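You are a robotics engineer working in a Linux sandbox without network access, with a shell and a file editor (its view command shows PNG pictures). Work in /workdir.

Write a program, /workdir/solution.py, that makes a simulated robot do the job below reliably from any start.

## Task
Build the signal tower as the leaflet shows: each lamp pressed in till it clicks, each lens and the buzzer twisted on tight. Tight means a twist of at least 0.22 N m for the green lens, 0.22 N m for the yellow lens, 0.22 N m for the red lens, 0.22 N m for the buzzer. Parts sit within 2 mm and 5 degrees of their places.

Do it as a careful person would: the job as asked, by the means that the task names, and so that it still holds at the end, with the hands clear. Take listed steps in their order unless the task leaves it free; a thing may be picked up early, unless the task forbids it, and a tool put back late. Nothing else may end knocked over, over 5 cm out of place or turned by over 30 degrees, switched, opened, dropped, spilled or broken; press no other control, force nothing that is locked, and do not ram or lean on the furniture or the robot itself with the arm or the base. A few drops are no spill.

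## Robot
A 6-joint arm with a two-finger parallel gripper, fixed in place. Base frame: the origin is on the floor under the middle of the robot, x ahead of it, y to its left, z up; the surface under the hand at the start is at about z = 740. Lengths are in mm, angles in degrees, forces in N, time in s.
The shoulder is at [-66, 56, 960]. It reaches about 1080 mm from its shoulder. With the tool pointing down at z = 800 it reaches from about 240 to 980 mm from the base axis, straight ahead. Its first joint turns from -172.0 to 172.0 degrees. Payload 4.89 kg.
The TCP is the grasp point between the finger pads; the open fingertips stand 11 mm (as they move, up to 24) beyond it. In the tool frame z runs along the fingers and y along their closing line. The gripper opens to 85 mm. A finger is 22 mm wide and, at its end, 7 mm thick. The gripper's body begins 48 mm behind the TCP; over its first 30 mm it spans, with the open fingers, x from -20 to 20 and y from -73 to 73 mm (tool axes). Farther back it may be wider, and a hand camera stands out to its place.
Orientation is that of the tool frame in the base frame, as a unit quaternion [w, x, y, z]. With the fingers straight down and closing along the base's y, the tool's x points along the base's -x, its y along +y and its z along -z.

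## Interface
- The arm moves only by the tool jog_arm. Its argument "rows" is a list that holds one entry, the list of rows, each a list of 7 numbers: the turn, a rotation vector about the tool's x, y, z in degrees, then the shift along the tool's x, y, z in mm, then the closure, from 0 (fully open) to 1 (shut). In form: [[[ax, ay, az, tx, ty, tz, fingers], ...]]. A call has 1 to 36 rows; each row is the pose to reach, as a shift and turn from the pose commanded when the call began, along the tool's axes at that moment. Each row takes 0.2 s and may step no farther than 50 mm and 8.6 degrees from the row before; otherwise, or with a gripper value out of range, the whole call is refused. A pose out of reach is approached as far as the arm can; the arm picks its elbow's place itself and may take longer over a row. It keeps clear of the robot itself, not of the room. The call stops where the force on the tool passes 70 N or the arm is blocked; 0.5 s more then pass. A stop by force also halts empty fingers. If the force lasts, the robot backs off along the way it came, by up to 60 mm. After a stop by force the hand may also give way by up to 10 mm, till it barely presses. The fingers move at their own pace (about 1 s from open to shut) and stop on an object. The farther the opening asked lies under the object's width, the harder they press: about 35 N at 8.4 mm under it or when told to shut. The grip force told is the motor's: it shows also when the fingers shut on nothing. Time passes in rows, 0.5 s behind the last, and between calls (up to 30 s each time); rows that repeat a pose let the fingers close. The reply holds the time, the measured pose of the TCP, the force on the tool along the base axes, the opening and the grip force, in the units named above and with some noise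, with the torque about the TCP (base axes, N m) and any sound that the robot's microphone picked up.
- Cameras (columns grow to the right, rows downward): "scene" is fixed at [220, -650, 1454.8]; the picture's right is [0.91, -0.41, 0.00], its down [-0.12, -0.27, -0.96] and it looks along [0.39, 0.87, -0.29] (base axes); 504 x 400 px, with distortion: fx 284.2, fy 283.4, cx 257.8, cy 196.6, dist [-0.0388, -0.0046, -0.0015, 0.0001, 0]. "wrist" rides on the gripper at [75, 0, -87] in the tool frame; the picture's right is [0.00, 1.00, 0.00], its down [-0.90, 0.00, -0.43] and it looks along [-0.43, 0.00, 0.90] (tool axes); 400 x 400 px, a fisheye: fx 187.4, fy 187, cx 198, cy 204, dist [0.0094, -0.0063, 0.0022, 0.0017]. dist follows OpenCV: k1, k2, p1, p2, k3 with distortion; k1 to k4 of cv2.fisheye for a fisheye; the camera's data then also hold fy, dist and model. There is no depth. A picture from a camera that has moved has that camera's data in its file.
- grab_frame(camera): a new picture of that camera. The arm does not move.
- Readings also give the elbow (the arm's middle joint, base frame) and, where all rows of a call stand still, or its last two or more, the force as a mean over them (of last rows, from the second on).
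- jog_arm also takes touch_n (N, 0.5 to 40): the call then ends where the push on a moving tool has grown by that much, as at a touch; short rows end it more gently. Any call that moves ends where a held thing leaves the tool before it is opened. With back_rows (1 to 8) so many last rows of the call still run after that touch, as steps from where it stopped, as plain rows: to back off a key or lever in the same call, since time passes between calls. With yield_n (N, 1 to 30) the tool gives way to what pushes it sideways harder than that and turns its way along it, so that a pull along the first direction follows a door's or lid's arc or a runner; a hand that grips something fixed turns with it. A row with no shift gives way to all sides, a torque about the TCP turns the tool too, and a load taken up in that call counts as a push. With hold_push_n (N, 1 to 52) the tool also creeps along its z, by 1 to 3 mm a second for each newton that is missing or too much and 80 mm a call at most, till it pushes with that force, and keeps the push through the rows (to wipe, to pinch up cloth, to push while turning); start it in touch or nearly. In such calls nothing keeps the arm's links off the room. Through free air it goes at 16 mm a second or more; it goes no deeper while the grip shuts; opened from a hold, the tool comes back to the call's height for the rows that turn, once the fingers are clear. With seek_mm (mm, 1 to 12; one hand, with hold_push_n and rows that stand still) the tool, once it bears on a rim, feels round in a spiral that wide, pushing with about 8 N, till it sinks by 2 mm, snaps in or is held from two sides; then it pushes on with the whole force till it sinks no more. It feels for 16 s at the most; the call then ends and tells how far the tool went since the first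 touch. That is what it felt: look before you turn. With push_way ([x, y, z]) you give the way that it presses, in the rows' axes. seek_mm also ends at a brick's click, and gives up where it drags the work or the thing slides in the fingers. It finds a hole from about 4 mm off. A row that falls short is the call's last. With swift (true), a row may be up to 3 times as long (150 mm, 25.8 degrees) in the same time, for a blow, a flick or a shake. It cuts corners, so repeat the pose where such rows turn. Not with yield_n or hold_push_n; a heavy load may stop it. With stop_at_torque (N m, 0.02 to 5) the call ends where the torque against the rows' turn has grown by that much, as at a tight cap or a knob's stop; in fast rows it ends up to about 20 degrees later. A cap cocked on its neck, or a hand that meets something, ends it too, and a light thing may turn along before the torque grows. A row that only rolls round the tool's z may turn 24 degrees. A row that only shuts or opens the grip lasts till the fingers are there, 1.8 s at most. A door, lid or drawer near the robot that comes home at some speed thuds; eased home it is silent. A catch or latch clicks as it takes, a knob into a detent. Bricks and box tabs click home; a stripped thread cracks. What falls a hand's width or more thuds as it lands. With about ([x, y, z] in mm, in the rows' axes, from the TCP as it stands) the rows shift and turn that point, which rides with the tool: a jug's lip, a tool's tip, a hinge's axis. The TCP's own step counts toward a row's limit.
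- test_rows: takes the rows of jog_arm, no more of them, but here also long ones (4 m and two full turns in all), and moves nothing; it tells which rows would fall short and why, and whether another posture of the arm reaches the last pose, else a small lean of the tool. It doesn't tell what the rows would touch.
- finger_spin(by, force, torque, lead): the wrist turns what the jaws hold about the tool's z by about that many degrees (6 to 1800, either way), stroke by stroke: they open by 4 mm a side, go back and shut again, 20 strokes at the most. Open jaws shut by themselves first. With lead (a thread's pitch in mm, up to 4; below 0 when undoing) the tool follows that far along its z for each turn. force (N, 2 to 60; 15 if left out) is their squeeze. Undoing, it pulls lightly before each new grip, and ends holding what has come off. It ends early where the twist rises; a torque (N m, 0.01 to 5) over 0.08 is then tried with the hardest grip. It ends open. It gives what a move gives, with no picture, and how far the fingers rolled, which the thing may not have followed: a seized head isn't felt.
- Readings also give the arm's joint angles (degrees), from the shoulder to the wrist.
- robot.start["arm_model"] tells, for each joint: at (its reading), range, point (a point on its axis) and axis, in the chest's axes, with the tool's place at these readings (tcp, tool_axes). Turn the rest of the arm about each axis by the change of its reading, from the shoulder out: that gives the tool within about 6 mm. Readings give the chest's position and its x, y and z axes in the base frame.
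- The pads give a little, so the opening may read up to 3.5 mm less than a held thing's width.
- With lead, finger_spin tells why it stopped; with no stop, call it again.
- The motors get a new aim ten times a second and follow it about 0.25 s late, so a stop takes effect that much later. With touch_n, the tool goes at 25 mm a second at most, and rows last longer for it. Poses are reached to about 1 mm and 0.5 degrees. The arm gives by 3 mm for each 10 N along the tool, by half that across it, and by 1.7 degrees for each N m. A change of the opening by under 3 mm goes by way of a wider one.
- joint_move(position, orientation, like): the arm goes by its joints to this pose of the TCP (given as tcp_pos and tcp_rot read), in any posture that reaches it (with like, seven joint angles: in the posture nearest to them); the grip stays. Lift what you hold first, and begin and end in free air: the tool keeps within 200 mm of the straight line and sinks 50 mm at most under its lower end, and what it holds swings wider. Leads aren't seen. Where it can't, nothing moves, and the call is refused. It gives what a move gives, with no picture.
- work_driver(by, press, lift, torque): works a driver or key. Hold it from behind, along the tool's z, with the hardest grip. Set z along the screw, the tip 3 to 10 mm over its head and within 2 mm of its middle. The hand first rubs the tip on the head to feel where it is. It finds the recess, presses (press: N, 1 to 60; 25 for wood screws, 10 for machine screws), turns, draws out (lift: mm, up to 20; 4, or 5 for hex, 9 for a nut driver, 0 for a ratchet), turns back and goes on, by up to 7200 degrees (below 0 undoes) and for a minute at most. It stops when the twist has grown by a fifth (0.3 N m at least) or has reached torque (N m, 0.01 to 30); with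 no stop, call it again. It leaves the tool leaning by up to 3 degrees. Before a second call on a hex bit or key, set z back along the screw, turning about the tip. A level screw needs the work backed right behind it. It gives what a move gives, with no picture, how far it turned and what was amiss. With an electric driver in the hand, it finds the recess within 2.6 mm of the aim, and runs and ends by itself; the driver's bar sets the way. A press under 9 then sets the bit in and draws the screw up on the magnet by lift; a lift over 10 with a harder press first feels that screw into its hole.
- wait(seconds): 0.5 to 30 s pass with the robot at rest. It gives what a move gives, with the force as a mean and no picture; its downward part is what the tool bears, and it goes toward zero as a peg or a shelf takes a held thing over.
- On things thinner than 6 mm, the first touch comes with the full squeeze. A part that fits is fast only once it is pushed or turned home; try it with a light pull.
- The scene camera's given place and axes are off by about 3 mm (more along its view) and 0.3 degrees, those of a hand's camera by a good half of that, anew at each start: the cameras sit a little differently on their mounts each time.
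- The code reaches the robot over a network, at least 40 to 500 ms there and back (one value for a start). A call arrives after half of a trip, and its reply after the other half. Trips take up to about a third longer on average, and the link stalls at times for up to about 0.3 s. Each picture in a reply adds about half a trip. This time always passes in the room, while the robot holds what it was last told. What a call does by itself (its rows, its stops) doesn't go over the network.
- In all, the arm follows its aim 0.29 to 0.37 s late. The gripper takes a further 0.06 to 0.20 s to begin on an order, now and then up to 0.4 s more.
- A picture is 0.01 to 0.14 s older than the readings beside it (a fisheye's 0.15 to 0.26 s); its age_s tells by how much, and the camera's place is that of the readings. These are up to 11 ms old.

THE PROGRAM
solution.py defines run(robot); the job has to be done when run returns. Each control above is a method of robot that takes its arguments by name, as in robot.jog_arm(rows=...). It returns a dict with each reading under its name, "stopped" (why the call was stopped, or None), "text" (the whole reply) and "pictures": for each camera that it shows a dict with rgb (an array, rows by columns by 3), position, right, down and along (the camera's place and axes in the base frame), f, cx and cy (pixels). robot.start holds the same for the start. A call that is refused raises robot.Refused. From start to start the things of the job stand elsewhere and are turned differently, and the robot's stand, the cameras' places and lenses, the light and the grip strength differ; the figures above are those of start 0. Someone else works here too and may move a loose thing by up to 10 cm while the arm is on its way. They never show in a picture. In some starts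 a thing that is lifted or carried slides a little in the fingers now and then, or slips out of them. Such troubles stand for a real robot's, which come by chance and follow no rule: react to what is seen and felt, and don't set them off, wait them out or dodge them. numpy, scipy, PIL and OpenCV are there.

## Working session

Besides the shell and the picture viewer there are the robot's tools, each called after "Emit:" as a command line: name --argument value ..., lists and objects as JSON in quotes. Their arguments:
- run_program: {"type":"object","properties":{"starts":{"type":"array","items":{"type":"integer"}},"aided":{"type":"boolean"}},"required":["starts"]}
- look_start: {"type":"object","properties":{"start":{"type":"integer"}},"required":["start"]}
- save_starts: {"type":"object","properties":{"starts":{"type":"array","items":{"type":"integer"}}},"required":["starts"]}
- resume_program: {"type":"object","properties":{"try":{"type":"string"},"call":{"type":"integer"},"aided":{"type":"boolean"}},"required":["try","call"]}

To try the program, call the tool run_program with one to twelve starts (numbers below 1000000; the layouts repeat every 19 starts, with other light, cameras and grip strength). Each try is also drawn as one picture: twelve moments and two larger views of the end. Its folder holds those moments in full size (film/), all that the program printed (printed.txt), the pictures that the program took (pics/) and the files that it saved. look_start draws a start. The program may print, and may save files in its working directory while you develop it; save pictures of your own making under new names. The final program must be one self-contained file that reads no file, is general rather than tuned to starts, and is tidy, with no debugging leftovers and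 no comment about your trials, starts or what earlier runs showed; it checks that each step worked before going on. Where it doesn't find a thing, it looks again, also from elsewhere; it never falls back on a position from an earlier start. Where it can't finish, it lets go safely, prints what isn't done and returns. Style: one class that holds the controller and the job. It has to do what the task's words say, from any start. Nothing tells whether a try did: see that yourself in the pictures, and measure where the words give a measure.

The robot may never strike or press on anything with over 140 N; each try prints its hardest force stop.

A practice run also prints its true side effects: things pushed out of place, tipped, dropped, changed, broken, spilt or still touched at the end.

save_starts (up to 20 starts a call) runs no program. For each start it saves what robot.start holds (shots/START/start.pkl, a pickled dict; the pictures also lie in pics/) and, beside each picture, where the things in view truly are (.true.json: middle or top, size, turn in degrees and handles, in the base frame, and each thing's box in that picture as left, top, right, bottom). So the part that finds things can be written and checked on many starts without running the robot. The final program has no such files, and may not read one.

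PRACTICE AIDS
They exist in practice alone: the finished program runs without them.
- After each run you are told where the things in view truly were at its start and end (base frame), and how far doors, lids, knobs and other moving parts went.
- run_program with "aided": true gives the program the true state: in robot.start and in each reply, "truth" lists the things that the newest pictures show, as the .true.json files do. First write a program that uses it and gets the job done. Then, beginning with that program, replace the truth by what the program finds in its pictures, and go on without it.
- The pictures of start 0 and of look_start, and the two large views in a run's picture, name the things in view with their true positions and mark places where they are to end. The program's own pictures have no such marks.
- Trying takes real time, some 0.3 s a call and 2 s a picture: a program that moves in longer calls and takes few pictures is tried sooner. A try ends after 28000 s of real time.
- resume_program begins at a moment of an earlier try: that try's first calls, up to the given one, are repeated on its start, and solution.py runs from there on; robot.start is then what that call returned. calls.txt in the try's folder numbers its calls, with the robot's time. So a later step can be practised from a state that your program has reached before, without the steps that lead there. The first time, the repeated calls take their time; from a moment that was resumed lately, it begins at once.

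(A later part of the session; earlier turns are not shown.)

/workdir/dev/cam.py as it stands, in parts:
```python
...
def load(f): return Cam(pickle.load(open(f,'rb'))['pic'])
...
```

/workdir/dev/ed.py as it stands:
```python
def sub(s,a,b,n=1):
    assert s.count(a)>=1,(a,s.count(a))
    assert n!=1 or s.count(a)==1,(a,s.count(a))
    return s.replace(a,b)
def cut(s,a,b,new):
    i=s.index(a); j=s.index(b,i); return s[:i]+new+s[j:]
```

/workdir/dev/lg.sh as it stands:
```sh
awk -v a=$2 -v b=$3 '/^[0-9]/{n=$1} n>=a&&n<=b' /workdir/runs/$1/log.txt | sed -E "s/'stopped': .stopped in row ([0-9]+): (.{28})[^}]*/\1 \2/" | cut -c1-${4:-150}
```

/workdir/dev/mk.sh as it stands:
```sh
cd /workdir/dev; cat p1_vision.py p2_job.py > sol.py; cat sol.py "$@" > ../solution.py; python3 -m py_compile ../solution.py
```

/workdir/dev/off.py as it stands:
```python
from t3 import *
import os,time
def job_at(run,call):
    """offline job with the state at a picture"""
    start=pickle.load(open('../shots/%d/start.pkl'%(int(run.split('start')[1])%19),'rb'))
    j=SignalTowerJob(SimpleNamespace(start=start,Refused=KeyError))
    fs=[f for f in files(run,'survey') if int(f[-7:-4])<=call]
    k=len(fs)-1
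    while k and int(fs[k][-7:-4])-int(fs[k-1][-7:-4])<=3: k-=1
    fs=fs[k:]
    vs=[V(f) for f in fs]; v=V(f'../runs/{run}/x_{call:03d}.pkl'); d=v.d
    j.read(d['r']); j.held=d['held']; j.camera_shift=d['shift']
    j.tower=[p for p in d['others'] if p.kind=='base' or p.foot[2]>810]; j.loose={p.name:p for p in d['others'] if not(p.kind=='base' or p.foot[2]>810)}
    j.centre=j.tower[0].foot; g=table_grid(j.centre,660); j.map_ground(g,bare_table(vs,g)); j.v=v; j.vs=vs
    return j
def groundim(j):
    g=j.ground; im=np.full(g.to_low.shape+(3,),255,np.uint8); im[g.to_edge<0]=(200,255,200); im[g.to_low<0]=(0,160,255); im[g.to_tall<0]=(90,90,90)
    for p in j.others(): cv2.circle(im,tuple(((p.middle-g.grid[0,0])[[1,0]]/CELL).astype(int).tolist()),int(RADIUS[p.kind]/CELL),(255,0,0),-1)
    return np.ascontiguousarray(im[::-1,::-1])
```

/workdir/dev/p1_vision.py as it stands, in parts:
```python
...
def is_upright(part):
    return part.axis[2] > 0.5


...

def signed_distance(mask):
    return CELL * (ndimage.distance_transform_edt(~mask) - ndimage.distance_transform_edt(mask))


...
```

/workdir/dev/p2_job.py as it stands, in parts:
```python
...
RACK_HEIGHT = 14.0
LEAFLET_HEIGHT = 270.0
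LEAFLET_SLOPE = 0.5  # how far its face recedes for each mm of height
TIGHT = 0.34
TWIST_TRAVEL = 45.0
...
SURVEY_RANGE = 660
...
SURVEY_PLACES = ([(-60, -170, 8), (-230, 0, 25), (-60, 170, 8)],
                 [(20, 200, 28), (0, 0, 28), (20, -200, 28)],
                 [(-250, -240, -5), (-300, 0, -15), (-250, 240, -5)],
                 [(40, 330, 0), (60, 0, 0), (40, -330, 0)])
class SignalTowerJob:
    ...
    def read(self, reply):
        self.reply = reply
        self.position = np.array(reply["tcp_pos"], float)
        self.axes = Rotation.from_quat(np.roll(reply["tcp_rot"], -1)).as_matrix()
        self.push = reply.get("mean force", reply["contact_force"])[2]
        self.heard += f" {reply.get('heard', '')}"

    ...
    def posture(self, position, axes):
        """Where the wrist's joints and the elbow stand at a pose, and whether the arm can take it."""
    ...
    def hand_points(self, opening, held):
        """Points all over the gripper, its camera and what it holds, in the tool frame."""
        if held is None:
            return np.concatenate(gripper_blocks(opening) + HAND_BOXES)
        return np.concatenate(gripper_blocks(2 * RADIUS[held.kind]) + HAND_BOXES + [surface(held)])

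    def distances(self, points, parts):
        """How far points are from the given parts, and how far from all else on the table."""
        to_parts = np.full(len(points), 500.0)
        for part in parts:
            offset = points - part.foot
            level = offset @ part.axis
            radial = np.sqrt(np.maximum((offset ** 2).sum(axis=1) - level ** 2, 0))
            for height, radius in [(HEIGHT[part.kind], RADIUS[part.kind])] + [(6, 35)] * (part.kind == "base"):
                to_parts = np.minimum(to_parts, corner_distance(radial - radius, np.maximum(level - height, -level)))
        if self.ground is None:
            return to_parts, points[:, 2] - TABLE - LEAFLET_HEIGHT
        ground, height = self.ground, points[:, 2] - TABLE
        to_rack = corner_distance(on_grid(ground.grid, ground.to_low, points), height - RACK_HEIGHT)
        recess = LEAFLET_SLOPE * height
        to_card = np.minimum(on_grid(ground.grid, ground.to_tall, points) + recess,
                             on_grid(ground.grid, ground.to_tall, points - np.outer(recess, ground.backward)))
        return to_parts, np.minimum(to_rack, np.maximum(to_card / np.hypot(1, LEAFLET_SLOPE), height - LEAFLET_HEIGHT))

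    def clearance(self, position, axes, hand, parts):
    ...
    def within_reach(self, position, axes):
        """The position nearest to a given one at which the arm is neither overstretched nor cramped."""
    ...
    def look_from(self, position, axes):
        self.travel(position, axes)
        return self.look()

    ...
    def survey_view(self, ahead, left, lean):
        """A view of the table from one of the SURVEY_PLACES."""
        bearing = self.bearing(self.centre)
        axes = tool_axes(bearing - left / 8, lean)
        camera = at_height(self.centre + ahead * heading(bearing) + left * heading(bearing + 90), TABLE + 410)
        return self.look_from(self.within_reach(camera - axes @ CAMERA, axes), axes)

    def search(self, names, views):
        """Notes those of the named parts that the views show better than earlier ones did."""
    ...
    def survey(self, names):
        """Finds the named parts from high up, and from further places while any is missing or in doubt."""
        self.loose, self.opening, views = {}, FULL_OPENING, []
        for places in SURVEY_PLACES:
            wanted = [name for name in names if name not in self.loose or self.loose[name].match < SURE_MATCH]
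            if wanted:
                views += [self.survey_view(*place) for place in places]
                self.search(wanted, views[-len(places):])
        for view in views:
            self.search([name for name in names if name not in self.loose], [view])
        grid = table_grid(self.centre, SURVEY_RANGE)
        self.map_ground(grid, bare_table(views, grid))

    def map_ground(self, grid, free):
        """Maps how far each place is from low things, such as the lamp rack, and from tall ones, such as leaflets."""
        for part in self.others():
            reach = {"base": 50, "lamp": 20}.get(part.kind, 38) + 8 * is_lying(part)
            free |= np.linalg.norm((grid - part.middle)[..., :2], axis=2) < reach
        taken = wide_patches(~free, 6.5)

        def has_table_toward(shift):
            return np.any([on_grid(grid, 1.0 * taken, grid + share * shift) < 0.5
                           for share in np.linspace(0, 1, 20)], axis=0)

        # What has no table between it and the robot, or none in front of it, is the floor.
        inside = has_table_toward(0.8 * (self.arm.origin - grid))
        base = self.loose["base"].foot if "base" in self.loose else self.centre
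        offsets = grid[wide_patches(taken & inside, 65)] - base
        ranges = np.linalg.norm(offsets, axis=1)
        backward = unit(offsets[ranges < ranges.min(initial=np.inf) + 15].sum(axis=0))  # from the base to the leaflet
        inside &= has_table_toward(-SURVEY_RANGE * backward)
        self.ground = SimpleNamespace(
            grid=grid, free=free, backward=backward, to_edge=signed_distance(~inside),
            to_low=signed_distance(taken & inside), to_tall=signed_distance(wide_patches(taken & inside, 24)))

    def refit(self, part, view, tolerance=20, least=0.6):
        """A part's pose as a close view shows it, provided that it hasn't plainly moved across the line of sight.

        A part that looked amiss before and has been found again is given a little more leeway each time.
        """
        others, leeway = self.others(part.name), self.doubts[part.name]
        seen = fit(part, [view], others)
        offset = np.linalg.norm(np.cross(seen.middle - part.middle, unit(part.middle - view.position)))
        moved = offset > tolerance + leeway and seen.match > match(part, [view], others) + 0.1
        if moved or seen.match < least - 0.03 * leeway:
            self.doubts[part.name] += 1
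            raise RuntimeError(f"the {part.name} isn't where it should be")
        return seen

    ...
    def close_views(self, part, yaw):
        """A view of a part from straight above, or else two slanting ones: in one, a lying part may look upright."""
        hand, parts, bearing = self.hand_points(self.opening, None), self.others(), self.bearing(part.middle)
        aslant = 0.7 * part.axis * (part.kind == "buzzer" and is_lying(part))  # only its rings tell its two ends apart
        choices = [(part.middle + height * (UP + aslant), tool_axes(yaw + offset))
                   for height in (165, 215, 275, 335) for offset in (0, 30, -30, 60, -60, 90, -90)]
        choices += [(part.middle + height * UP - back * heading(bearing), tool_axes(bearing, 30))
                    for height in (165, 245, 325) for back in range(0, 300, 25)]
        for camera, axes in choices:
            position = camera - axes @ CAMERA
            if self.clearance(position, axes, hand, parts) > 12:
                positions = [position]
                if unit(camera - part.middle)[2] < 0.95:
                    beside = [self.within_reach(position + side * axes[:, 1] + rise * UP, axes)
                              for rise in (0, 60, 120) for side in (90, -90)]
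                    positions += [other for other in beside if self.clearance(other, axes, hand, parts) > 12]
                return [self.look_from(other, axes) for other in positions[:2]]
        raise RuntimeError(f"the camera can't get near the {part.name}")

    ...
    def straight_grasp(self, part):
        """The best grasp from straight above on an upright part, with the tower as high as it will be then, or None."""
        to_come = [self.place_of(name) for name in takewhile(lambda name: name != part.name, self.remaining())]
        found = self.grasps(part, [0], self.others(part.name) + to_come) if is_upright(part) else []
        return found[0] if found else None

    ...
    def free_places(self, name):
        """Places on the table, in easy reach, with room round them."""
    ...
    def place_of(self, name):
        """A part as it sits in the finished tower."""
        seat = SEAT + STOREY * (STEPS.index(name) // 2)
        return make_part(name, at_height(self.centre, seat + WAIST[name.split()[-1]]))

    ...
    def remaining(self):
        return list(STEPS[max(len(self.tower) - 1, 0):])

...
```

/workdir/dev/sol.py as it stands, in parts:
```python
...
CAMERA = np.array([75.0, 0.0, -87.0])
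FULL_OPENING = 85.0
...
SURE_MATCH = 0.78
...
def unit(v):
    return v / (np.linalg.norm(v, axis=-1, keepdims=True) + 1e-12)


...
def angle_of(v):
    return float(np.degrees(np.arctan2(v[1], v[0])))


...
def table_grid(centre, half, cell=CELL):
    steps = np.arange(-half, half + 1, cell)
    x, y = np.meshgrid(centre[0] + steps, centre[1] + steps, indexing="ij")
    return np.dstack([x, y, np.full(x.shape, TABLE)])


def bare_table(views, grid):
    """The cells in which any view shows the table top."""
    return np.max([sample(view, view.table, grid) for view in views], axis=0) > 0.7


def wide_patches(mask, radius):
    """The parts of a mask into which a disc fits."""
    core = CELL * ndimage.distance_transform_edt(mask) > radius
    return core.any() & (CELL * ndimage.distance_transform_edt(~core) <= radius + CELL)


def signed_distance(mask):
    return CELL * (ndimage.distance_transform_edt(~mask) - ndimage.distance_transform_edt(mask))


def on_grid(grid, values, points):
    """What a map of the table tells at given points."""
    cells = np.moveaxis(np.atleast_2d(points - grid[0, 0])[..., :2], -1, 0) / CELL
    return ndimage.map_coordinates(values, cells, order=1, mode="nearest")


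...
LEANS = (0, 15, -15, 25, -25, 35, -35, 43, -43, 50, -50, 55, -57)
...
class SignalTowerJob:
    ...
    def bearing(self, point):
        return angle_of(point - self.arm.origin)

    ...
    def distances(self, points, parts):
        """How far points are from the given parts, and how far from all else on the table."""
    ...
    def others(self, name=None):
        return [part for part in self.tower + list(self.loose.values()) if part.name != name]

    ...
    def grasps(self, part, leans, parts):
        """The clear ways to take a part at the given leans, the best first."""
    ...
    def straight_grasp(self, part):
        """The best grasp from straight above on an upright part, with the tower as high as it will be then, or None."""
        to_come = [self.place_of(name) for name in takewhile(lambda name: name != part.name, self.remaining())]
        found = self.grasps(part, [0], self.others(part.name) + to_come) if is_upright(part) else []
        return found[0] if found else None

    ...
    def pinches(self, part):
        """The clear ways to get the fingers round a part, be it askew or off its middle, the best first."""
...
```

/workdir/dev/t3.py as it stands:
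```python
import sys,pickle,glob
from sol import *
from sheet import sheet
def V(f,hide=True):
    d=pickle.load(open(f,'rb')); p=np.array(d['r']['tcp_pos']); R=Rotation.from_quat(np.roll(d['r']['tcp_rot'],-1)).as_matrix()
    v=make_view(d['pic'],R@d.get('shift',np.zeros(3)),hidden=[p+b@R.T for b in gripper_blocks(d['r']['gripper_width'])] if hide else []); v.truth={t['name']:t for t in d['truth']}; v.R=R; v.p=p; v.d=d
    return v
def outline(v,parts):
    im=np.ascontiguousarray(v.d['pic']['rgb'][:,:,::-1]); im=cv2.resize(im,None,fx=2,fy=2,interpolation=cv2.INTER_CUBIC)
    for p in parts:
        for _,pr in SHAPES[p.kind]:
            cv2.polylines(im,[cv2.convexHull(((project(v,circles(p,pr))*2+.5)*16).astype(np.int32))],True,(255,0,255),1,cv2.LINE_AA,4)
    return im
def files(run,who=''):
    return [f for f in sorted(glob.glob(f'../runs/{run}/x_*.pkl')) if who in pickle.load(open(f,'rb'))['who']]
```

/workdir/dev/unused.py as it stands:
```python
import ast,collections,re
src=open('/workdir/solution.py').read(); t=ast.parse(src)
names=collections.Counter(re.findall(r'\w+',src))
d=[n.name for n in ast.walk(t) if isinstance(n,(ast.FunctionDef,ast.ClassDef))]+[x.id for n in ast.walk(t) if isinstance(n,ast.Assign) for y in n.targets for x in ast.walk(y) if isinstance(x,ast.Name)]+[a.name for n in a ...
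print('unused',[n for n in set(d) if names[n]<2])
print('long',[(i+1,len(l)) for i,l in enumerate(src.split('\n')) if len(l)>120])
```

Emit:
run_program --starts '[17,114002,114007]' --aided true

```text
start 17: the program ran to its end; ended at 912 s after 350 calls; force stops 1, the hardest at 70 N; side effects: none; picture: runs/037_start17/film.png
truly, at the start (base frame, mm): green lamp middle [631.0, -319.0, 758.0], turned 148.0 degrees; green lens middle [663.0, -246.0, 769.0], turned -171.0 degrees; yellow lamp middle [569.0, -206.0, 758.0], turned -139.0 degrees; yellow lens middle [474.0, -17.0, 769.0], turned -37.0 degrees; red lamp middle [602.0, 100.0, 758.0], turned 49.0 degrees; red lens middle [445.0, 111.0, 769.0], turned -33.0 degrees; buzzer middle [548.0, -291.0, 754.0], turned 177.0 degrees; signal tower leaflet middle [838.0, -199.0, 873.0], turned -91.0 degrees
truly, at the end (base frame, mm): green lens middle [628.0, -115.0, 844.0], turned 175.0 degrees; yellow lens middle [628.0, -115.0, 892.0], turned -75.0 degrees; red lamp middle [989.0, 374.0, 749.0], turned 168.0 degrees; red lens middle [445.0, 111.0, 769.0], turned -33.0 degrees; buzzer middle [547.0, -292.0, 754.0], turned 176.0 degrees
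drop green lamp 40 dist 1 h 150
Setback: .
  @ 40
   green lamp lying
drop green lens 109 dist 69 h 166
Setback: .
  @ 109
drop yellow lamp 157 dist 19 h 193
Setback: .
  @ 157
   yellow lamp lying
drop yellow lens 212 dist 182 h 195
Setback: .
  @ 212
drop red lamp 264 dist 97 h 224
Setback: .
  @ 264
   red lamp lying
Setback: there is no way to grasp the red lamp.
  @ 276
   red lamp lying
Setback: there is no way to grasp the red lamp.
  @ 288
   red lamp lying
Setback: there is no way to grasp the red lamp.
  @ 300
   red lamp lying
Setback: the hand was stopped on its way (stopped in row 9: the force on the tool passed its limit at 70 N (the readings are from after the stop); the commanded pose is now the measured one).
  @ 313
   red lamp lying
Setback: there is no way to grasp the red lamp.
  @ 325
   red lamp lying
Setback: there is no way to grasp the red lamp.
  @ 337
   red lamp lying
Setback: there is no way to grasp the red lamp.
Not done: red lamp, red lens, buzzer
cpu 100

start 114002: the program ran to its end; ended at 856 s after 418 calls; force stops 0; side effects: none; picture: runs/037_start114002/film.png
truly, at the start (base frame, mm): green lamp middle [454.0, 428.0, 758.0], turned 39.0 degrees; green lens middle [627.0, 289.0, 769.0], turned 161.0 degrees; yellow lamp middle [603.0, 211.0, 758.0], turned -106.0 degrees; yellow lens middle [630.0, 474.0, 769.0], turned 76.0 degrees; red lamp middle [630.0, 645.0, 758.0], turned -157.0 degrees; red lens middle [507.0, 352.0, 769.0], turned 179.0 degrees; buzzer middle [517.0, 435.0, 754.0], turned 6.0 degrees
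truly, at the end (base frame, mm): green lens middle [628.0, 385.0, 844.0], turned 125.0 degrees; yellow lens middle [628.0, 385.0, 892.0], turned 49.0 degrees; red lens middle [628.0, 385.0, 941.0], turned 151.0 degrees; buzzer middle [628.0, 385.0, 974.0], turned 1.0 degrees; signal tower leaflet middle [811.0, 457.0, 873.0], turned -95.0 degrees
drop green lamp 31 dist 45 h 140
Setback: .
  @ 31
drop green lens 82 dist 97 h 157
Setback: .
  @ 82
drop yellow lamp 131 dist 175 h 158
Setback: .
  @ 131
   yellow lamp lying
drop yellow lens 200 dist 80 h 218
Setback: .
  @ 200
drop red lamp 248 dist 1 h 246
Setback: .
  @ 248
   red lamp lying
drop red lens 313 dist 129 h 256
Setback: .
  @ 313
drop buzzer 363 dist 83 h 271
Setback: .
  @ 363
The signal tower is built.
cpu 63

start 114007: the program ran to its end; ended at 1006 s after 452 calls; force stops 0; side effects: none; picture: runs/037_start114007/film.png
truly, at the start (base frame, mm): green lamp middle [734.0, 495.0, 758.0], turned -28.0 degrees; green lens middle [673.0, 210.0, 769.0], turned 176.0 degrees; yellow lamp middle [613.0, 352.0, 758.0], turned -7.0 degrees; yellow lens middle [555.0, 317.0, 769.0], turned 80.0 degrees; red lamp middle [781.0, 411.0, 758.0], turned -178.0 degrees; red lens middle [497.0, 552.0, 769.0], turned 2.0 degrees; buzzer middle [744.0, 189.0, 754.0], turned -90.0 degrees
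truly, at the end (base frame, mm): green lens middle [678.0, 385.0, 844.0], turned 161.0 degrees; yellow lens middle [678.0, 385.0, 892.0], turned 14.0 degrees; red lens middle [678.0, 385.0, 941.0], turned -52.0 degrees; buzzer middle [678.0, 385.0, 974.0], turned -8.0 degrees; signal tower leaflet middle [924.0, 389.0, 873.0], turned -90.0 degrees
drop green lamp 28 dist 49 h 145
Setback: .
  @ 28
   green lamp lying
drop green lens 80 dist 1 h 179
Setback: .
  @ 80
   green lens tower
drop yellow lamp 127 dist 74 h 177
Setback: .
  @ 127
   yellow lamp lying
drop yellow lens 177 dist 1 h 224
Setback: .
  @ 177
   yellow lens lying
drop red lamp 245 dist 85 h 241
Setback: .
  @ 245
   red lamp lying
drop red lens 316 dist 68 h 257
Setback: .
  @ 316
   red lens lying
drop buzzer 382 dist 0 h 278
Setback: .
  @ 382
   buzzer head
The signal tower is built.
cpu 85
```

```bash
cd /workdir/dev && sh lg.sh 037_start17 306 316 140 | grep -v SURVEY; python3 - <<'E'
from off import *
fs=files('037_start17','close_views'); n=[int(f[-7:-4]) for f in fs if int(f[-7:-4])<313][-1]
j=job_at('037_start17',n); p=j.loose['red lamp']; print(n,p.middle,p.axis,j.bearing(p.middle),j.reply['joint angles'])
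print(j.distances(p.middle[None],j.others(p.name)), len(j.pinches(p)), len(j.grasps(p,LEANS,j.others(p.name))))
cv2.imwrite('../view/a.png',np.hstack([cv2.resize(groundim(j),(400,400)),j.v.d['pic']['rgb'][...,::-1]]))
E
```

```text
306 t774 travel<survey_view [674.2, 16.8, 1072.0] y-32.8 l7.8 F [-0.2, 0.3, 0.2] M -0.01 w 85.0 0.1 
307 PIC survey_view<survey 
308 t785 travel<close_views [926.2, 341.2, 878.2] y21.1 l30.3 F [0.4, -0.1, 0.0] M 0.0 w 35.3 0.1 
309 PIC close_views<measure 
310 t789 travel<close_views [957.8, 261.6, 878.0] y21.9 l29.8 F [-0.0, -0.1, -0.2] M 0.01 w 35.3 0.1 
311 PIC close_views<measure 
  FIT red lamp [986.7 367.  749. ] [-0.23 -0.97  0.  ] d 0.2 m 0.96 [-0.9 -1.2  0. ] 90
312 t793 travel<reach_for [971.0, 341.7, 846.2] y43.0 l38.1 F [-2.3, -1.1, 1.2] M 0.02 w 36.1 0.0 {9 the force on the tool passed
313 t795 set_fingers<back_off [971.1, 341.6, 846.2] y43.0 l38.1 F [-3.8, -0.5, 1.3] M -0.05 w 36.1 0.1 {'stops so far': '1, the hardest at 7
314 t797 back_off [971.0, 341.0, 889.9] y42.5 l37.9 F [-5.4, -1.0, -2.4] M -0.13 w 36.1 0.1 {'stops so far': '1, the hardest at 70 N'}
315 t807 travel<survey_view [619.6, -256.6, 1072.9] y9.8 l8.6 F [-0.2, -0.3, 0.0] M -0.02 w 85.4 0.2 {'stops so far': '1, the hardest at 70 
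316 PIC survey_view<survey 
311 [986.18085757 367.11066533 749.        ] [-0.2612896  -0.96526046  0.        ] 21.62190827075458 [6.0, 56.8, 0.0, 56.2, 141.9, 82.3, -13.8]
(array([500.]), array([20.36082545])) 1 0
```

View /workdir/view/a.png

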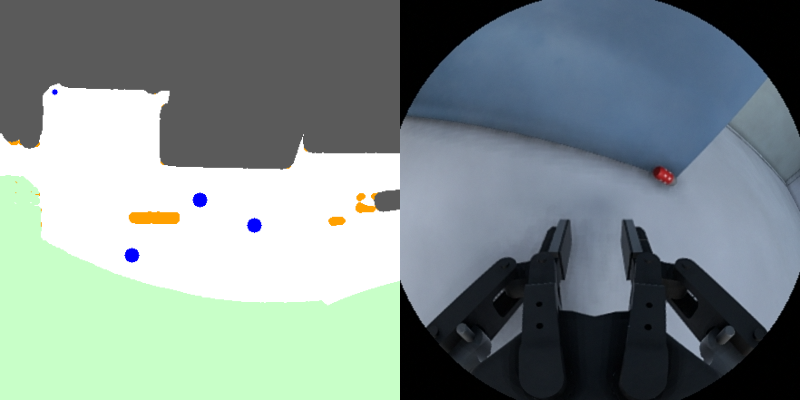

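```bash
cd /workdir/dev && python3 - <<'E'
from ed import *
s=open('p2_job.py').read()
s=sub(s,"LEAFLET_HEIGHT = 270.0\n","LEAFLET_HEIGHT = 270.0\nLEAFLET_DEPTH = 160.0  # what stands farther behind its front edge is taken for a wall\n")
s=sub(s,"""        return to_parts, np.minimum(to_rack, np.maximum(to_card / np.hypot(1, LEAFLET_SLOPE), height - LEAFLET_HEIGHT))
""","""        to_leaflet = np.maximum(to_card / np.hypot(1, LEAFLET_SLOPE), height - LEAFLET_HEIGHT)
        return to_parts, np.min([to_rack, to_leaflet, on_grid(ground.grid, ground.to_wall, points)], axis=0)
""")
s=cut(s,"        ranges = np.linalg.norm(offsets, axis=1)","    def refit",'''        ranges = np.linalg.norm(offsets, axis=1)
        front = ranges.min(initial=np.inf)
        backward = unit(offsets[ranges < front + 15].sum(axis=0))  # from the base to the leaflet
        inside &= has_table_toward(-SURVEY_RANGE * backward)
        tall = wide_patches(taken & inside, 24)
        wall = tall & ((grid - base) @ backward > front + LEAFLET_DEPTH)
        self.ground = SimpleNamespace(
            grid=grid, free=free, backward=backward, to_edge=signed_distance(~inside),
            to_low=signed_distance(taken & inside), to_tall=signed_distance(tall), to_wall=signed_distance(wall))

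''')
s=sub(s,'''"""Maps how far each place is from low things, such as the lamp rack, and from tall ones, such as leaflets."""''','''"""Maps how far each place is from low things such as the lamp rack, from leaflets and from walls."""''')
s=sub(s,'''"""A view of the table from one of the SURVEY_PLACES."""''','''"""A view of the table from one of the SURVEY_PLACES, or from as near it as the wall allows."""''')
s=sub(s,"""        return self.look_from(self.within_reach(camera - axes @ CAMERA, axes), axes)
""","""        position = camera - axes @ CAMERA
        if self.ground:
            to_wall = on_grid(self.ground.grid, self.ground.to_wall, position)[0]
            position -= max(0, 125 - to_wall) * self.ground.backward
        return self.look_from(self.within_reach(position, axes), axes)
""")
s=cut(s,"        self.loose, self.opening, views = {}","    def map_ground",'''        self.loose, self.opening = {}, FULL_OPENING
        grid, views = table_grid(self.centre, SURVEY_RANGE), []
        for places in SURVEY_PLACES:
            wanted = [name for name in names if name not in self.loose or self.loose[name].match < SURE_MATCH]
            if not wanted:
                break
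            if views:
                self.map_ground(grid, bare_table(views, grid))
            views += [self.survey_view(*place) for place in places]
            self.search(wanted, views[-len(places):])
        for view in views:
            self.search([name for name in names if name not in self.loose], [view])
        self.map_ground(grid, bare_table(views, grid))

''')
open('p2_job.py','w').write(s)
E
sh mk.sh; python3 unused.py; cat > t9.py <<'E'
from off import *
from multiprocessing import Pool
def one(run):
    fs=files(run); ns=[int(f[-7:-4]) for f in files(run,'mount')]
    out=[]
    for n in (ns[0],ns[-1]):
        j=job_at(run,n); g=j.ground; hand=j.hand_points(85,None)
        def gap(p,a):
            w=j.posture(p,a).wrist
            return min(on_grid(g.grid,g.to_wall,p+hand@a.T).min(),on_grid(g.grid,g.to_wall,np.array(w)).min()-62)
        m=[]
        for f in fs:
            d=pickle.load(open(f,'rb'))
            if 'survey' not in d['who']: j.read(d['r']); m.append(gap(j.position,j.axes))
        got=[]; j.look_from=lambda p,a:got.append(gap(p,a))
        for r in SURVEY_PLACES:
            for p in r: j.survey_view(*p)
        out.append('back %4.0f work %3.0f survey %3.0f'%(angle_of(g.backward),min(m),min(got)))
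    return run+' '+' | '.join(dict.fromkeys(out))
runs=[[x.split('/')[-1] for p in ('027','020','019') for x in glob.glob(f'/workdir/runs/{p}_start{s}')][0] for s in range(19)]
with Pool(4) as p: print('\n'.join(p.map(one,runs)))
E
python3 t9.py
```

```text
unused ['__init__']
long []
027_start0 back   87 work 105 survey  49 | back   86 work 105 survey  49
027_start1 back    0 work 111 survey  69
027_start2 back   -4 work  97 survey  24
019_start3 back   88 work 101 survey  46
027_start4 back    0 work 124 survey  47
027_start5 back    0 work 123 survey 100
027_start6 back    3 work 122 survey  41
019_start7 back    0 work 105 survey  46 | back    2 work 111 survey  48
027_start8 back   47 work 115 survey  54
019_start9 back    0 work 114 survey  66
020_start10 back    0 work 102 survey  46
020_start11 back   -0 work 142 survey  46 | back   -1 work 139 survey  46
020_start12 back  134 work  71 survey  53
020_start13 back    2 work 116 survey  54
020_start14 back  -48 work 108 survey  68
027_start15 back  -90 work 131 survey  86
020_start16 back    5 work  94 survey  49 | back    5 work  91 survey  47
020_start17 back    0 work 108 survey  76
020_start18 back    2 work 126 survey  44
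```

```bash
cd /workdir/dev && grep SETDOWN ../runs/0{19,20,27,34,35}*/log.txt | sed -E 's/.*runs\/(.*)\/log.txt: *SETDOWN/\1/' | uniq | tr '\n' ';'; python3 - <<'E'
from off import *
ims=[]
for run in ('034_start76013','035_start76013'):
    j=job_at(run,int(files(run,'measure')[4][-7:-4])); ims.append(cv2.resize(groundim(j),(400,400)))
    print([(n,bool(j.straight_grasp(p))) for n,p in j.loose.items()])
ims.append(j.vs[2].d['pic']['rgb'][...,::-1])
cv2.imwrite('../view/a.png',np.hstack(ims))
E
```

```text
019_start3 red lamp;019_start7 green lens;019_start7 yellow lamp;019_start7 green lens;019_start9 yellow lens;019_start9 green lamp;020_start11 buzzer;020_start12 red lens;020_start12 green lens;020_start13 green lamp;020_start14 green lens;020_start16 buzzer;020_start18 buzzer;027_start0 yellow lens;027_start1 yellow lamp;027_start1 yellow lens;027_start4 red lamp;027_start4 buzzer;027_start5 yellow lens;027_start5 red lamp;034_start38005 yellow lens;034_start38005 red lamp;034_start76001 yellow lamp;034_start76001 yellow lens;034_start76001 red lens;034_start76005 yellow lens;034_start76005 red lamp;034_start76009 yellow lens;034_start76009 green lamp;034_start76012 red lens;034_start76013 yellow lamp;034_start76013 green lamp;035_start76013 green lamp;035_start95001 yellow lamp;035_start95001 yellow lens;035_start95004 red lamp;035_start95004 buzzer;035_start95009 yellow lens;035_start95009 green lamp;035_start95013 green lamp;[('green lens', True), ('yellow lamp', False), ('yellow lens', True), ('red lamp', True), ('red lens', True), ('buzzer', True), ('green lamp', False)]
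[('green lamp', False), ('green lens', True), ('yellow lamp', True), ('yellow lens', True), ('red lamp', True), ('red lens', True), ('buzzer', True)]
```

View /workdir/view/a.png

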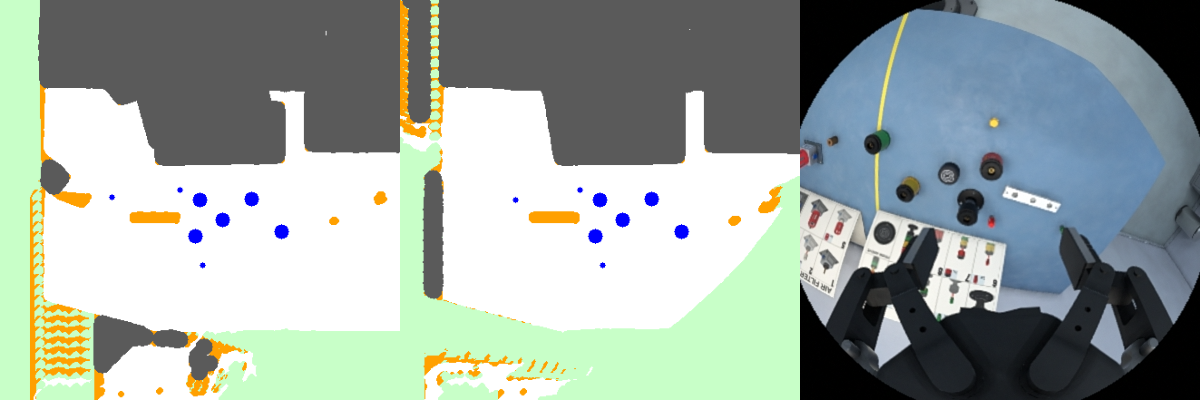

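```bash
cd /workdir/dev && python3 - <<'E'
from ed import *
s=open('p1_vision.py').read()
s=sub(s,"def signed_distance(mask):",'''def largest_patch(mask):
    labels, _ = ndimage.label(mask)
    return mask & (labels == np.bincount(labels[mask], minlength=1).argmax())


def signed_distance(mask):''')
open('p1_vision.py','w').write(s)
s=open('p2_job.py').read()
s=sub(s,"taken = wide_patches(~free, 6.5)","taken = ~largest_patch(~wide_patches(~free, 6.5))")
s=cut(s,'        """The best grasp from straight above on an upright part',"        return found[0] if found else None",'''        """The best grasp from straight above on an upright part, as things will stand at its turn, or None."""
        earlier = list(takewhile(lambda name: name != part.name, self.remaining()))
        parts = [other for other in self.others(part.name) if other.name not in earlier]
        found = self.grasps(part, [0], parts + [self.place_of(name) for name in earlier]) if is_upright(part) else []
''')
open('p2_job.py','w').write(s)
E
sh mk.sh; python3 unused.py; cp ../solution.py final_v3.py; python3 - <<'E'
from off import *
from multiprocessing import Pool
def one(run):
    j=job_at(run,int(files(run,'measure')[4][-7:-4]))
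    return cv2.resize(groundim(j),(150,150),interpolation=cv2.INTER_AREA),run.split('start')[1]+':'+','.join(n for n,p in j.loose.items() if not j.straight_grasp(p))
runs=[[x.split('/')[-1] for p in ('027','020','019') for x in glob.glob(f'/workdir/runs/{p}_start{s}')][0] for s in range(19)]+['034_start76013','035_start76013']
with Pool(4) as p: r=p.map(one,runs)
print(' '.join(x[1] for x in r)); ims=[x[0] for x in r]
cv2.imwrite('../view/a.png',np.vstack([np.hstack(ims[i:i+7]) for i in range(0,21,7)]))
E
```

```text
unused ['__init__']
long []
0: 1:yellow lamp,yellow lens 2: 3:red lamp 4:red lamp,buzzer 5:yellow lens,red lamp 6: 7: 8: 9:green lamp,yellow lens 10: 11:buzzer 12:red lens 13:green lamp 14: 15: 16:buzzer 17: 18:buzzer 76013:yellow lamp,green lamp 76013:green lamp
```

View /workdir/view/a.png

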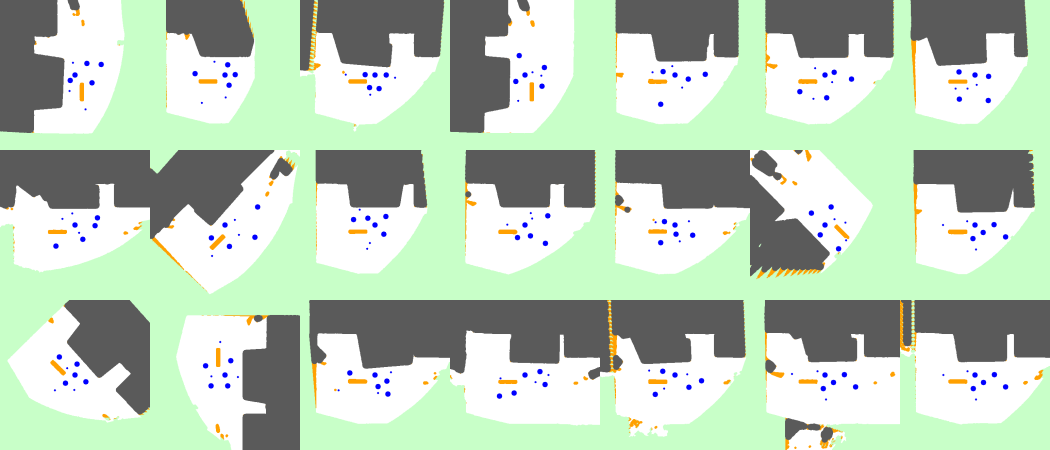

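```bash
cd /workdir/dev && python3 - <<'E'
from ed import *
s=open('p2_job.py').read()
s=sub(s,"        taken = ~largest_patch(~wide_patches(~free, 6.5))\n","""        taken = wide_patches(~free, 6.5)
        taken |= signed_distance(largest_patch(wide_patches(~taken, 22))) > 20  # blue patches off the table
""")
open('p2_job.py','w').write(s)
E
sh mk.sh; python3 unused.py; cp ../solution.py final_v3.py; cat > t10.py <<'E'
from off import *
from multiprocessing import Pool
def one(run):
    j=job_at(run,int(files(run,'measure')[4][-7:-4])); g=j.ground
    near=((g.to_tall<0)&((g.grid-j.centre)@g.backward<-150)).sum()
    return run.split('start')[1]+':'+','.join(n for n,p in j.loose.items() if not j.straight_grasp(p))+f' near-tall {near} back {angle_of(g.backward):.0f} places {len(j.free_places("buzzer"))};'
runs=[[x.split('/')[-1] for p in ('027','020','019') for x in glob.glob(f'/workdir/runs/{p}_start{s}')][0] for s in range(19)]+['034_start76013','035_start76013']
with Pool(4) as p: print(*p.map(one,runs))
E
python3 t10.py
```

```text
unused ['__init__']
long []
0: near-tall 0 back 87 places 14; 1:yellow lamp,yellow lens near-tall 0 back 0 places 5; 2: near-tall 0 back -4 places 14; 3:red lamp near-tall 0 back 88 places 17; 4:red lamp,buzzer near-tall 0 back 0 places 11; 5:yellow lens,red lamp near-tall 0 back 0 places 13; 6: near-tall 0 back 3 places 12; 7: near-tall 0 back 0 places 17; 8: near-tall 0 back 47 places 19; 9:green lamp,yellow lens near-tall 0 back 0 places 11; 10: near-tall 0 back 0 places 16; 11:buzzer near-tall 0 back -0 places 14; 12:red lens near-tall 204 back 134 places 5; 13:green lamp near-tall 0 back 2 places 7; 14: near-tall 0 back -48 places 17; 15: near-tall 0 back -90 places 17; 16:buzzer near-tall 0 back 5 places 13; 17: near-tall 0 back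 0 places 21; 18:buzzer near-tall 0 back 2 places 17; 76013:green lamp near-tall 0 back 1 places 15; 76013:green lamp near-tall 0 back 0 places 13;
```

Emit:
run_program --starts '[190000,190001,190002,190003,190004,190005,190006,190007,190008,190009]'

```text
start 190000: the program ran to its end; ended at 353 s after 168 calls; force stops 0; side effects: none; picture: runs/038_start190000/film.png
truly, at the start (base frame, mm): green lamp middle [470.0, 698.0, 758.0], turned 17.0 degrees; green lens middle [316.0, 723.0, 769.0], turned -56.0 degrees; yellow lamp middle [223.0, 730.0, 758.0], turned 48.0 degrees; yellow lens middle [466.0, 578.0, 769.0], turned 26.0 degrees; red lamp middle [62.0, 589.0, 758.0], turned 120.0 degrees; red lens middle [295.0, 532.0, 769.0], turned 154.0 degrees; buzzer middle [459.0, 450.0, 754.0], turned -50.0 degrees
truly, at the end (base frame, mm): green lens middle [365.0, 678.0, 844.0], turned -126.0 degrees; yellow lens middle [365.0, 678.0, 892.0], turned 12.0 degrees; red lens middle [365.0, 678.0, 941.0], turned 128.0 degrees; buzzer middle [365.0, 678.0, 974.0], turned -57.0 degrees; signal tower leaflet middle [297.0, 883.0, 873.0], turned -3.0 degrees
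The signal tower is built.

start 190001: the program ran to its end; ended at 519 s after 215 calls; force stops 0; side effects: none; picture: runs/038_start190001/film.png
truly, at the start (base frame, mm): green lamp middle [431.0, 742.0, 758.0], turned -123.0 degrees; green lens middle [680.0, 449.0, 769.0], turned 108.0 degrees; yellow lamp middle [794.0, 631.0, 758.0], turned -102.0 degrees; yellow lens middle [688.0, 801.0, 769.0], turned 95.0 degrees; red lamp middle [480.0, 534.0, 758.0], turned -30.0 degrees; red lens middle [768.0, 513.0, 769.0], turned 49.0 degrees; buzzer middle [587.0, 504.0, 754.0], turned 98.0 degrees
truly, at the end (base frame, mm): green lens middle [678.0, 535.0, 844.0], turned 79.0 degrees; yellow lens middle [678.0, 535.0, 892.0], turned 59.0 degrees; red lens middle [678.0, 535.0, 941.0], turned 44.0 degrees; buzzer middle [678.0, 535.0, 974.0], turned 70.0 degrees; signal tower leaflet middle [937.0, 535.0, 873.0], turned -90.0 degrees
The signal tower is built.

start 190002: the program ran to its end; ended at 372 s after 173 calls; force stops 0; side effects: none; picture: runs/038_start190002/film.png
truly, at the start (base frame, mm): green lamp middle [454.0, 428.0, 758.0], turned 39.0 degrees; green lens middle [627.0, 289.0, 769.0], turned 161.0 degrees; yellow lamp middle [603.0, 211.0, 758.0], turned -106.0 degrees; yellow lens middle [630.0, 474.0, 769.0], turned 76.0 degrees; red lamp middle [630.0, 645.0, 758.0], turned -157.0 degrees; red lens middle [507.0, 352.0, 769.0], turned 179.0 degrees; buzzer middle [517.0, 435.0, 754.0], turned 6.0 degrees
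truly, at the end (base frame, mm): green lens middle [628.0, 385.0, 844.0], turned 124.0 degrees; yellow lens middle [628.0, 385.0, 892.0], turned 46.0 degrees; red lens middle [628.0, 385.0, 941.0], turned 150.0 degrees; buzzer middle [628.0, 385.0, 974.0], turned -29.0 degrees; signal tower leaflet middle [811.0, 457.0, 873.0], turned -95.0 degrees
The signal tower is built.

start 190003: the program ran to its end; ended at 374 s after 189 calls; force stops 0; side effects: none; picture: runs/038_start190003/film.png
truly, at the start (base frame, mm): green lamp middle [408.0, 487.0, 758.0], turned -141.0 degrees; green lens middle [481.0, 460.0, 769.0], turned -50.0 degrees; yellow lamp middle [188.0, 694.0, 758.0], turned 79.0 degrees; yellow lens middle [316.0, 481.0, 769.0], turned -65.0 degrees; red lamp middle [440.0, 565.0, 758.0], turned 98.0 degrees; red lens middle [358.0, 713.0, 769.0], turned 105.0 degrees; buzzer middle [587.0, 683.0, 754.0], turned 58.0 degrees
truly, at the end (base frame, mm): green lens middle [415.0, 628.0, 844.0], turned -63.0 degrees; yellow lens middle [415.0, 628.0, 892.0], turned -91.0 degrees; red lens middle [415.0, 628.0, 941.0], turned 63.0 degrees; buzzer middle [415.0, 628.0, 974.0], turned 41.0 degrees; signal tower leaflet middle [344.0, 868.0, 873.0], turned -1.0 degrees
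The signal tower is built.

start 190004: the program ran to its end; ended at 392 s after 201 calls; force stops 0; side effects: none; picture: runs/038_start190004/film.png
truly, at the start (base frame, mm): green lamp middle [517.0, 474.0, 758.0], turned -34.0 degrees; green lens middle [634.0, 270.0, 769.0], turned -3.0 degrees; yellow lamp middle [708.0, 562.0, 758.0], turned 69.0 degrees; yellow lens middle [372.0, 665.0, 769.0], turned -172.0 degrees; red lamp middle [653.0, 735.0, 758.0], turned 70.0 degrees; red lens middle [592.0, 419.0, 769.0], turned 9.0 degrees; buzzer middle [658.0, 642.0, 754.0], turned 156.0 degrees; dirty element middle [558.0, 95.0, 754.0], turned 90.0 degrees; signal tower leaflet middle [851.0, 481.0, 873.0], turned -90.0 degrees; baffle nut middle [618.0, -25.0, 831.0], turned -90.0 degrees; filter bowl middle [618.0, -25.0, 826.0], turned -90.0 degrees; bowl guard middle [618.0, -25.0, 814.0], turned -90.0 degrees; new element middle [618.0, -25.0, 808.0], turned 90.0 degrees
truly, at the end (base frame, mm): green lens middle [628.0, 535.0, 844.0], turned -9.0 degrees; yellow lens middle [628.0, 535.0, 892.0], turned 141.0 degrees; red lens middle [628.0, 535.0, 941.0], turned -11.0 degrees; buzzer middle [628.0, 535.0, 974.0], turned 127.0 degrees; signal tower leaflet middle [851.0, 481.0, 873.0], turned -90.0 degrees
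The signal tower is built.

start 190005: the program ran to its end; ended at 303 s after 99 calls; force stops 0; side effects: none; picture: runs/038_start190005/film.png
truly, at the start (base frame, mm): green lamp middle [666.0, 477.0, 758.0], turned 168.0 degrees; green lens middle [691.0, 306.0, 769.0], turned -170.0 degrees; yellow lamp middle [519.0, 640.0, 758.0], turned -178.0 degrees; yellow lens middle [582.0, 762.0, 769.0], turned -85.0 degrees; red lamp middle [788.0, 628.0, 758.0], turned 46.0 degrees; red lens middle [751.0, 459.0, 769.0], turned 106.0 degrees; buzzer middle [527.0, 526.0, 754.0], turned 151.0 degrees
truly, at the end (base frame, mm): green lamp middle [666.0, 477.0, 758.0], turned 168.0 degrees; green lens middle [691.0, 306.0, 769.0], turned -170.0 degrees; yellow lamp middle [519.0, 640.0, 758.0], turned -178.0 degrees; yellow lens middle [582.0, 762.0, 769.0], turned -85.0 degrees; red lamp middle [788.0, 628.0, 758.0], turned 46.0 degrees; red lens middle [751.0, 459.0, 769.0], turned 106.0 degrees; buzzer middle [527.0, 526.0, 754.0], turned 151.0 degrees; signal tower leaflet middle [980.0, 548.0, 873.0], turned -90.0 degrees
Setback: there is no clear way for the hand.
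Setback: there is no clear way for the hand.
Setback: there is no clear way for the hand.
Setback: there is no clear way for the hand.
Setback: there is no clear way for the hand.
Setback: there is no clear way for the hand.
Setback: there is no clear way for the hand.
Setback: there is no clear way for the hand.
Not done: green lamp, green lens, yellow lamp, yellow lens, red lamp, red lens, buzzer

start 190006: the program ran to its end; ended at 395 s after 200 calls; force stops 0; side effects: none; picture: runs/038_start190006/film.png
truly, at the start (base frame, mm): green lamp middle [508.0, 607.0, 758.0], turned -135.0 degrees; green lens middle [615.0, 317.0, 769.0], turned 137.0 degrees; yellow lamp middle [541.0, 423.0, 758.0], turned 146.0 degrees; yellow lens middle [416.0, 574.0, 769.0], turned -58.0 degrees; red lamp middle [508.0, 504.0, 758.0], turned 101.0 degrees; red lens middle [653.0, 577.0, 769.0], turned -168.0 degrees; buzzer middle [404.0, 322.0, 754.0], turned -8.0 degrees
truly, at the end (base frame, mm): green lens middle [628.0, 435.0, 844.0], turned 124.0 degrees; yellow lens middle [628.0, 435.0, 892.0], turned -104.0 degrees; red lens middle [628.0, 435.0, 941.0], turned 161.0 degrees; buzzer middle [628.0, 435.0, 974.0], turned -39.0 degrees; signal tower leaflet middle [820.0, 554.0, 873.0], turned -87.0 degrees
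Setback: the green lens isn't where it should be.
The signal tower is built.

start 190007: the program ran to its end; ended at 560 s after 266 calls; force stops 0; side effects: none; picture: runs/038_start190007/film.png
truly, at the start (base frame, mm): green lamp middle [734.0, 495.0, 758.0], turned -28.0 degrees; green lens middle [673.0, 210.0, 769.0], turned 176.0 degrees; yellow lamp middle [613.0, 352.0, 758.0], turned -7.0 degrees; yellow lens middle [555.0, 317.0, 769.0], turned 80.0 degrees; red lamp middle [781.0, 411.0, 758.0], turned -178.0 degrees; red lens middle [497.0, 552.0, 769.0], turned 2.0 degrees; buzzer middle [744.0, 189.0, 754.0], turned -90.0 degrees; dirty element middle [608.0, -55.0, 754.0], turned 90.0 degrees; baffle nut middle [668.0, -175.0, 831.0], turned -90.0 degrees; filter bowl middle [668.0, -175.0, 826.0], turned -90.0 degrees
truly, at the end (base frame, mm): green lens middle [678.0, 385.0, 844.0], turned -165.0 degrees; yellow lens middle [678.0, 385.0, 892.0], turned 54.0 degrees; red lens middle [678.0, 385.0, 941.0], turned -126.0 degrees; buzzer middle [678.0, 385.0, 974.0], turned -99.0 degrees; signal tower leaflet middle [924.0, 389.0, 873.0], turned -90.0 degrees
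Setback: the green lens left the fingers.
Setback: the red lens left the fingers.
The signal tower is built.

start 190008: the program ran to its end; ended at 393 s after 169 calls; force stops 0; side effects: none; picture: runs/038_start190008/film.png
truly, at the start (base frame, mm): green lamp middle [500.0, 493.0, 758.0], turned 10.0 degrees; green lens middle [270.0, 542.0, 769.0], turned -114.0 degrees; yellow lamp middle [186.0, 691.0, 758.0], turned 97.0 degrees; yellow lens middle [345.0, 700.0, 769.0], turned 62.0 degrees; red lamp middle [371.0, 459.0, 758.0], turned 138.0 degrees; red lens middle [350.0, 317.0, 769.0], turned 82.0 degrees; buzzer middle [615.0, 292.0, 754.0], turned -96.0 degrees; dirty element middle [716.0, 214.0, 754.0], turned 135.0 degrees
truly, at the end (base frame, mm): green lens middle [455.0, 575.0, 844.0], turned -153.0 degrees; yellow lens middle [455.0, 575.0, 892.0], turned 25.0 degrees; red lens middle [455.0, 575.0, 941.0], turned 65.0 degrees; buzzer middle [455.0, 575.0, 974.0], turned -93.0 degrees; signal tower leaflet middle [670.0, 632.0, 873.0], turned -41.0 degrees
The signal tower is built.

start 190009: the program ran to its end; ended at 551 s after 288 calls; force stops 0; side effects: none; picture: runs/038_start190009/film.png
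truly, at the start (base frame, mm): green lamp middle [814.0, 674.0, 758.0], turned 30.0 degrees; green lens middle [739.0, 600.0, 769.0], turned 150.0 degrees; yellow lamp middle [521.0, 581.0, 758.0], turned 56.0 degrees; yellow lens middle [728.0, 728.0, 769.0], turned 91.0 degrees; red lamp middle [468.0, 606.0, 758.0], turned 0.0 degrees; red lens middle [599.0, 460.0, 769.0], turned -63.0 degrees; buzzer middle [755.0, 442.0, 754.0], turned 110.0 degrees; dirty element middle [608.0, 95.0, 754.0], turned 90.0 degrees; baffle nut middle [668.0, -25.0, 831.0], turned -90.0 degrees; filter bowl middle [668.0, -25.0, 826.0], turned -90.0 degrees; bowl guard middle [668.0, -25.0, 814.0], turned -90.0 degrees; scrap tray middle [648.0, -195.0, 755.0], turned -90.0 degrees
truly, at the end (base frame, mm): green lens middle [678.0, 535.0, 844.0], turned 130.0 degrees; yellow lens middle [678.0, 535.0, 892.0], turned 74.0 degrees; red lens middle [678.0, 535.0, 941.0], turned -102.0 degrees; buzzer middle [678.0, 535.0, 974.0], turned 91.0 degrees; signal tower leaflet middle [937.0, 535.0, 873.0], turned -90.0 degrees
Setback: the buzzer isn't where it should be.
The signal tower is built.
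```

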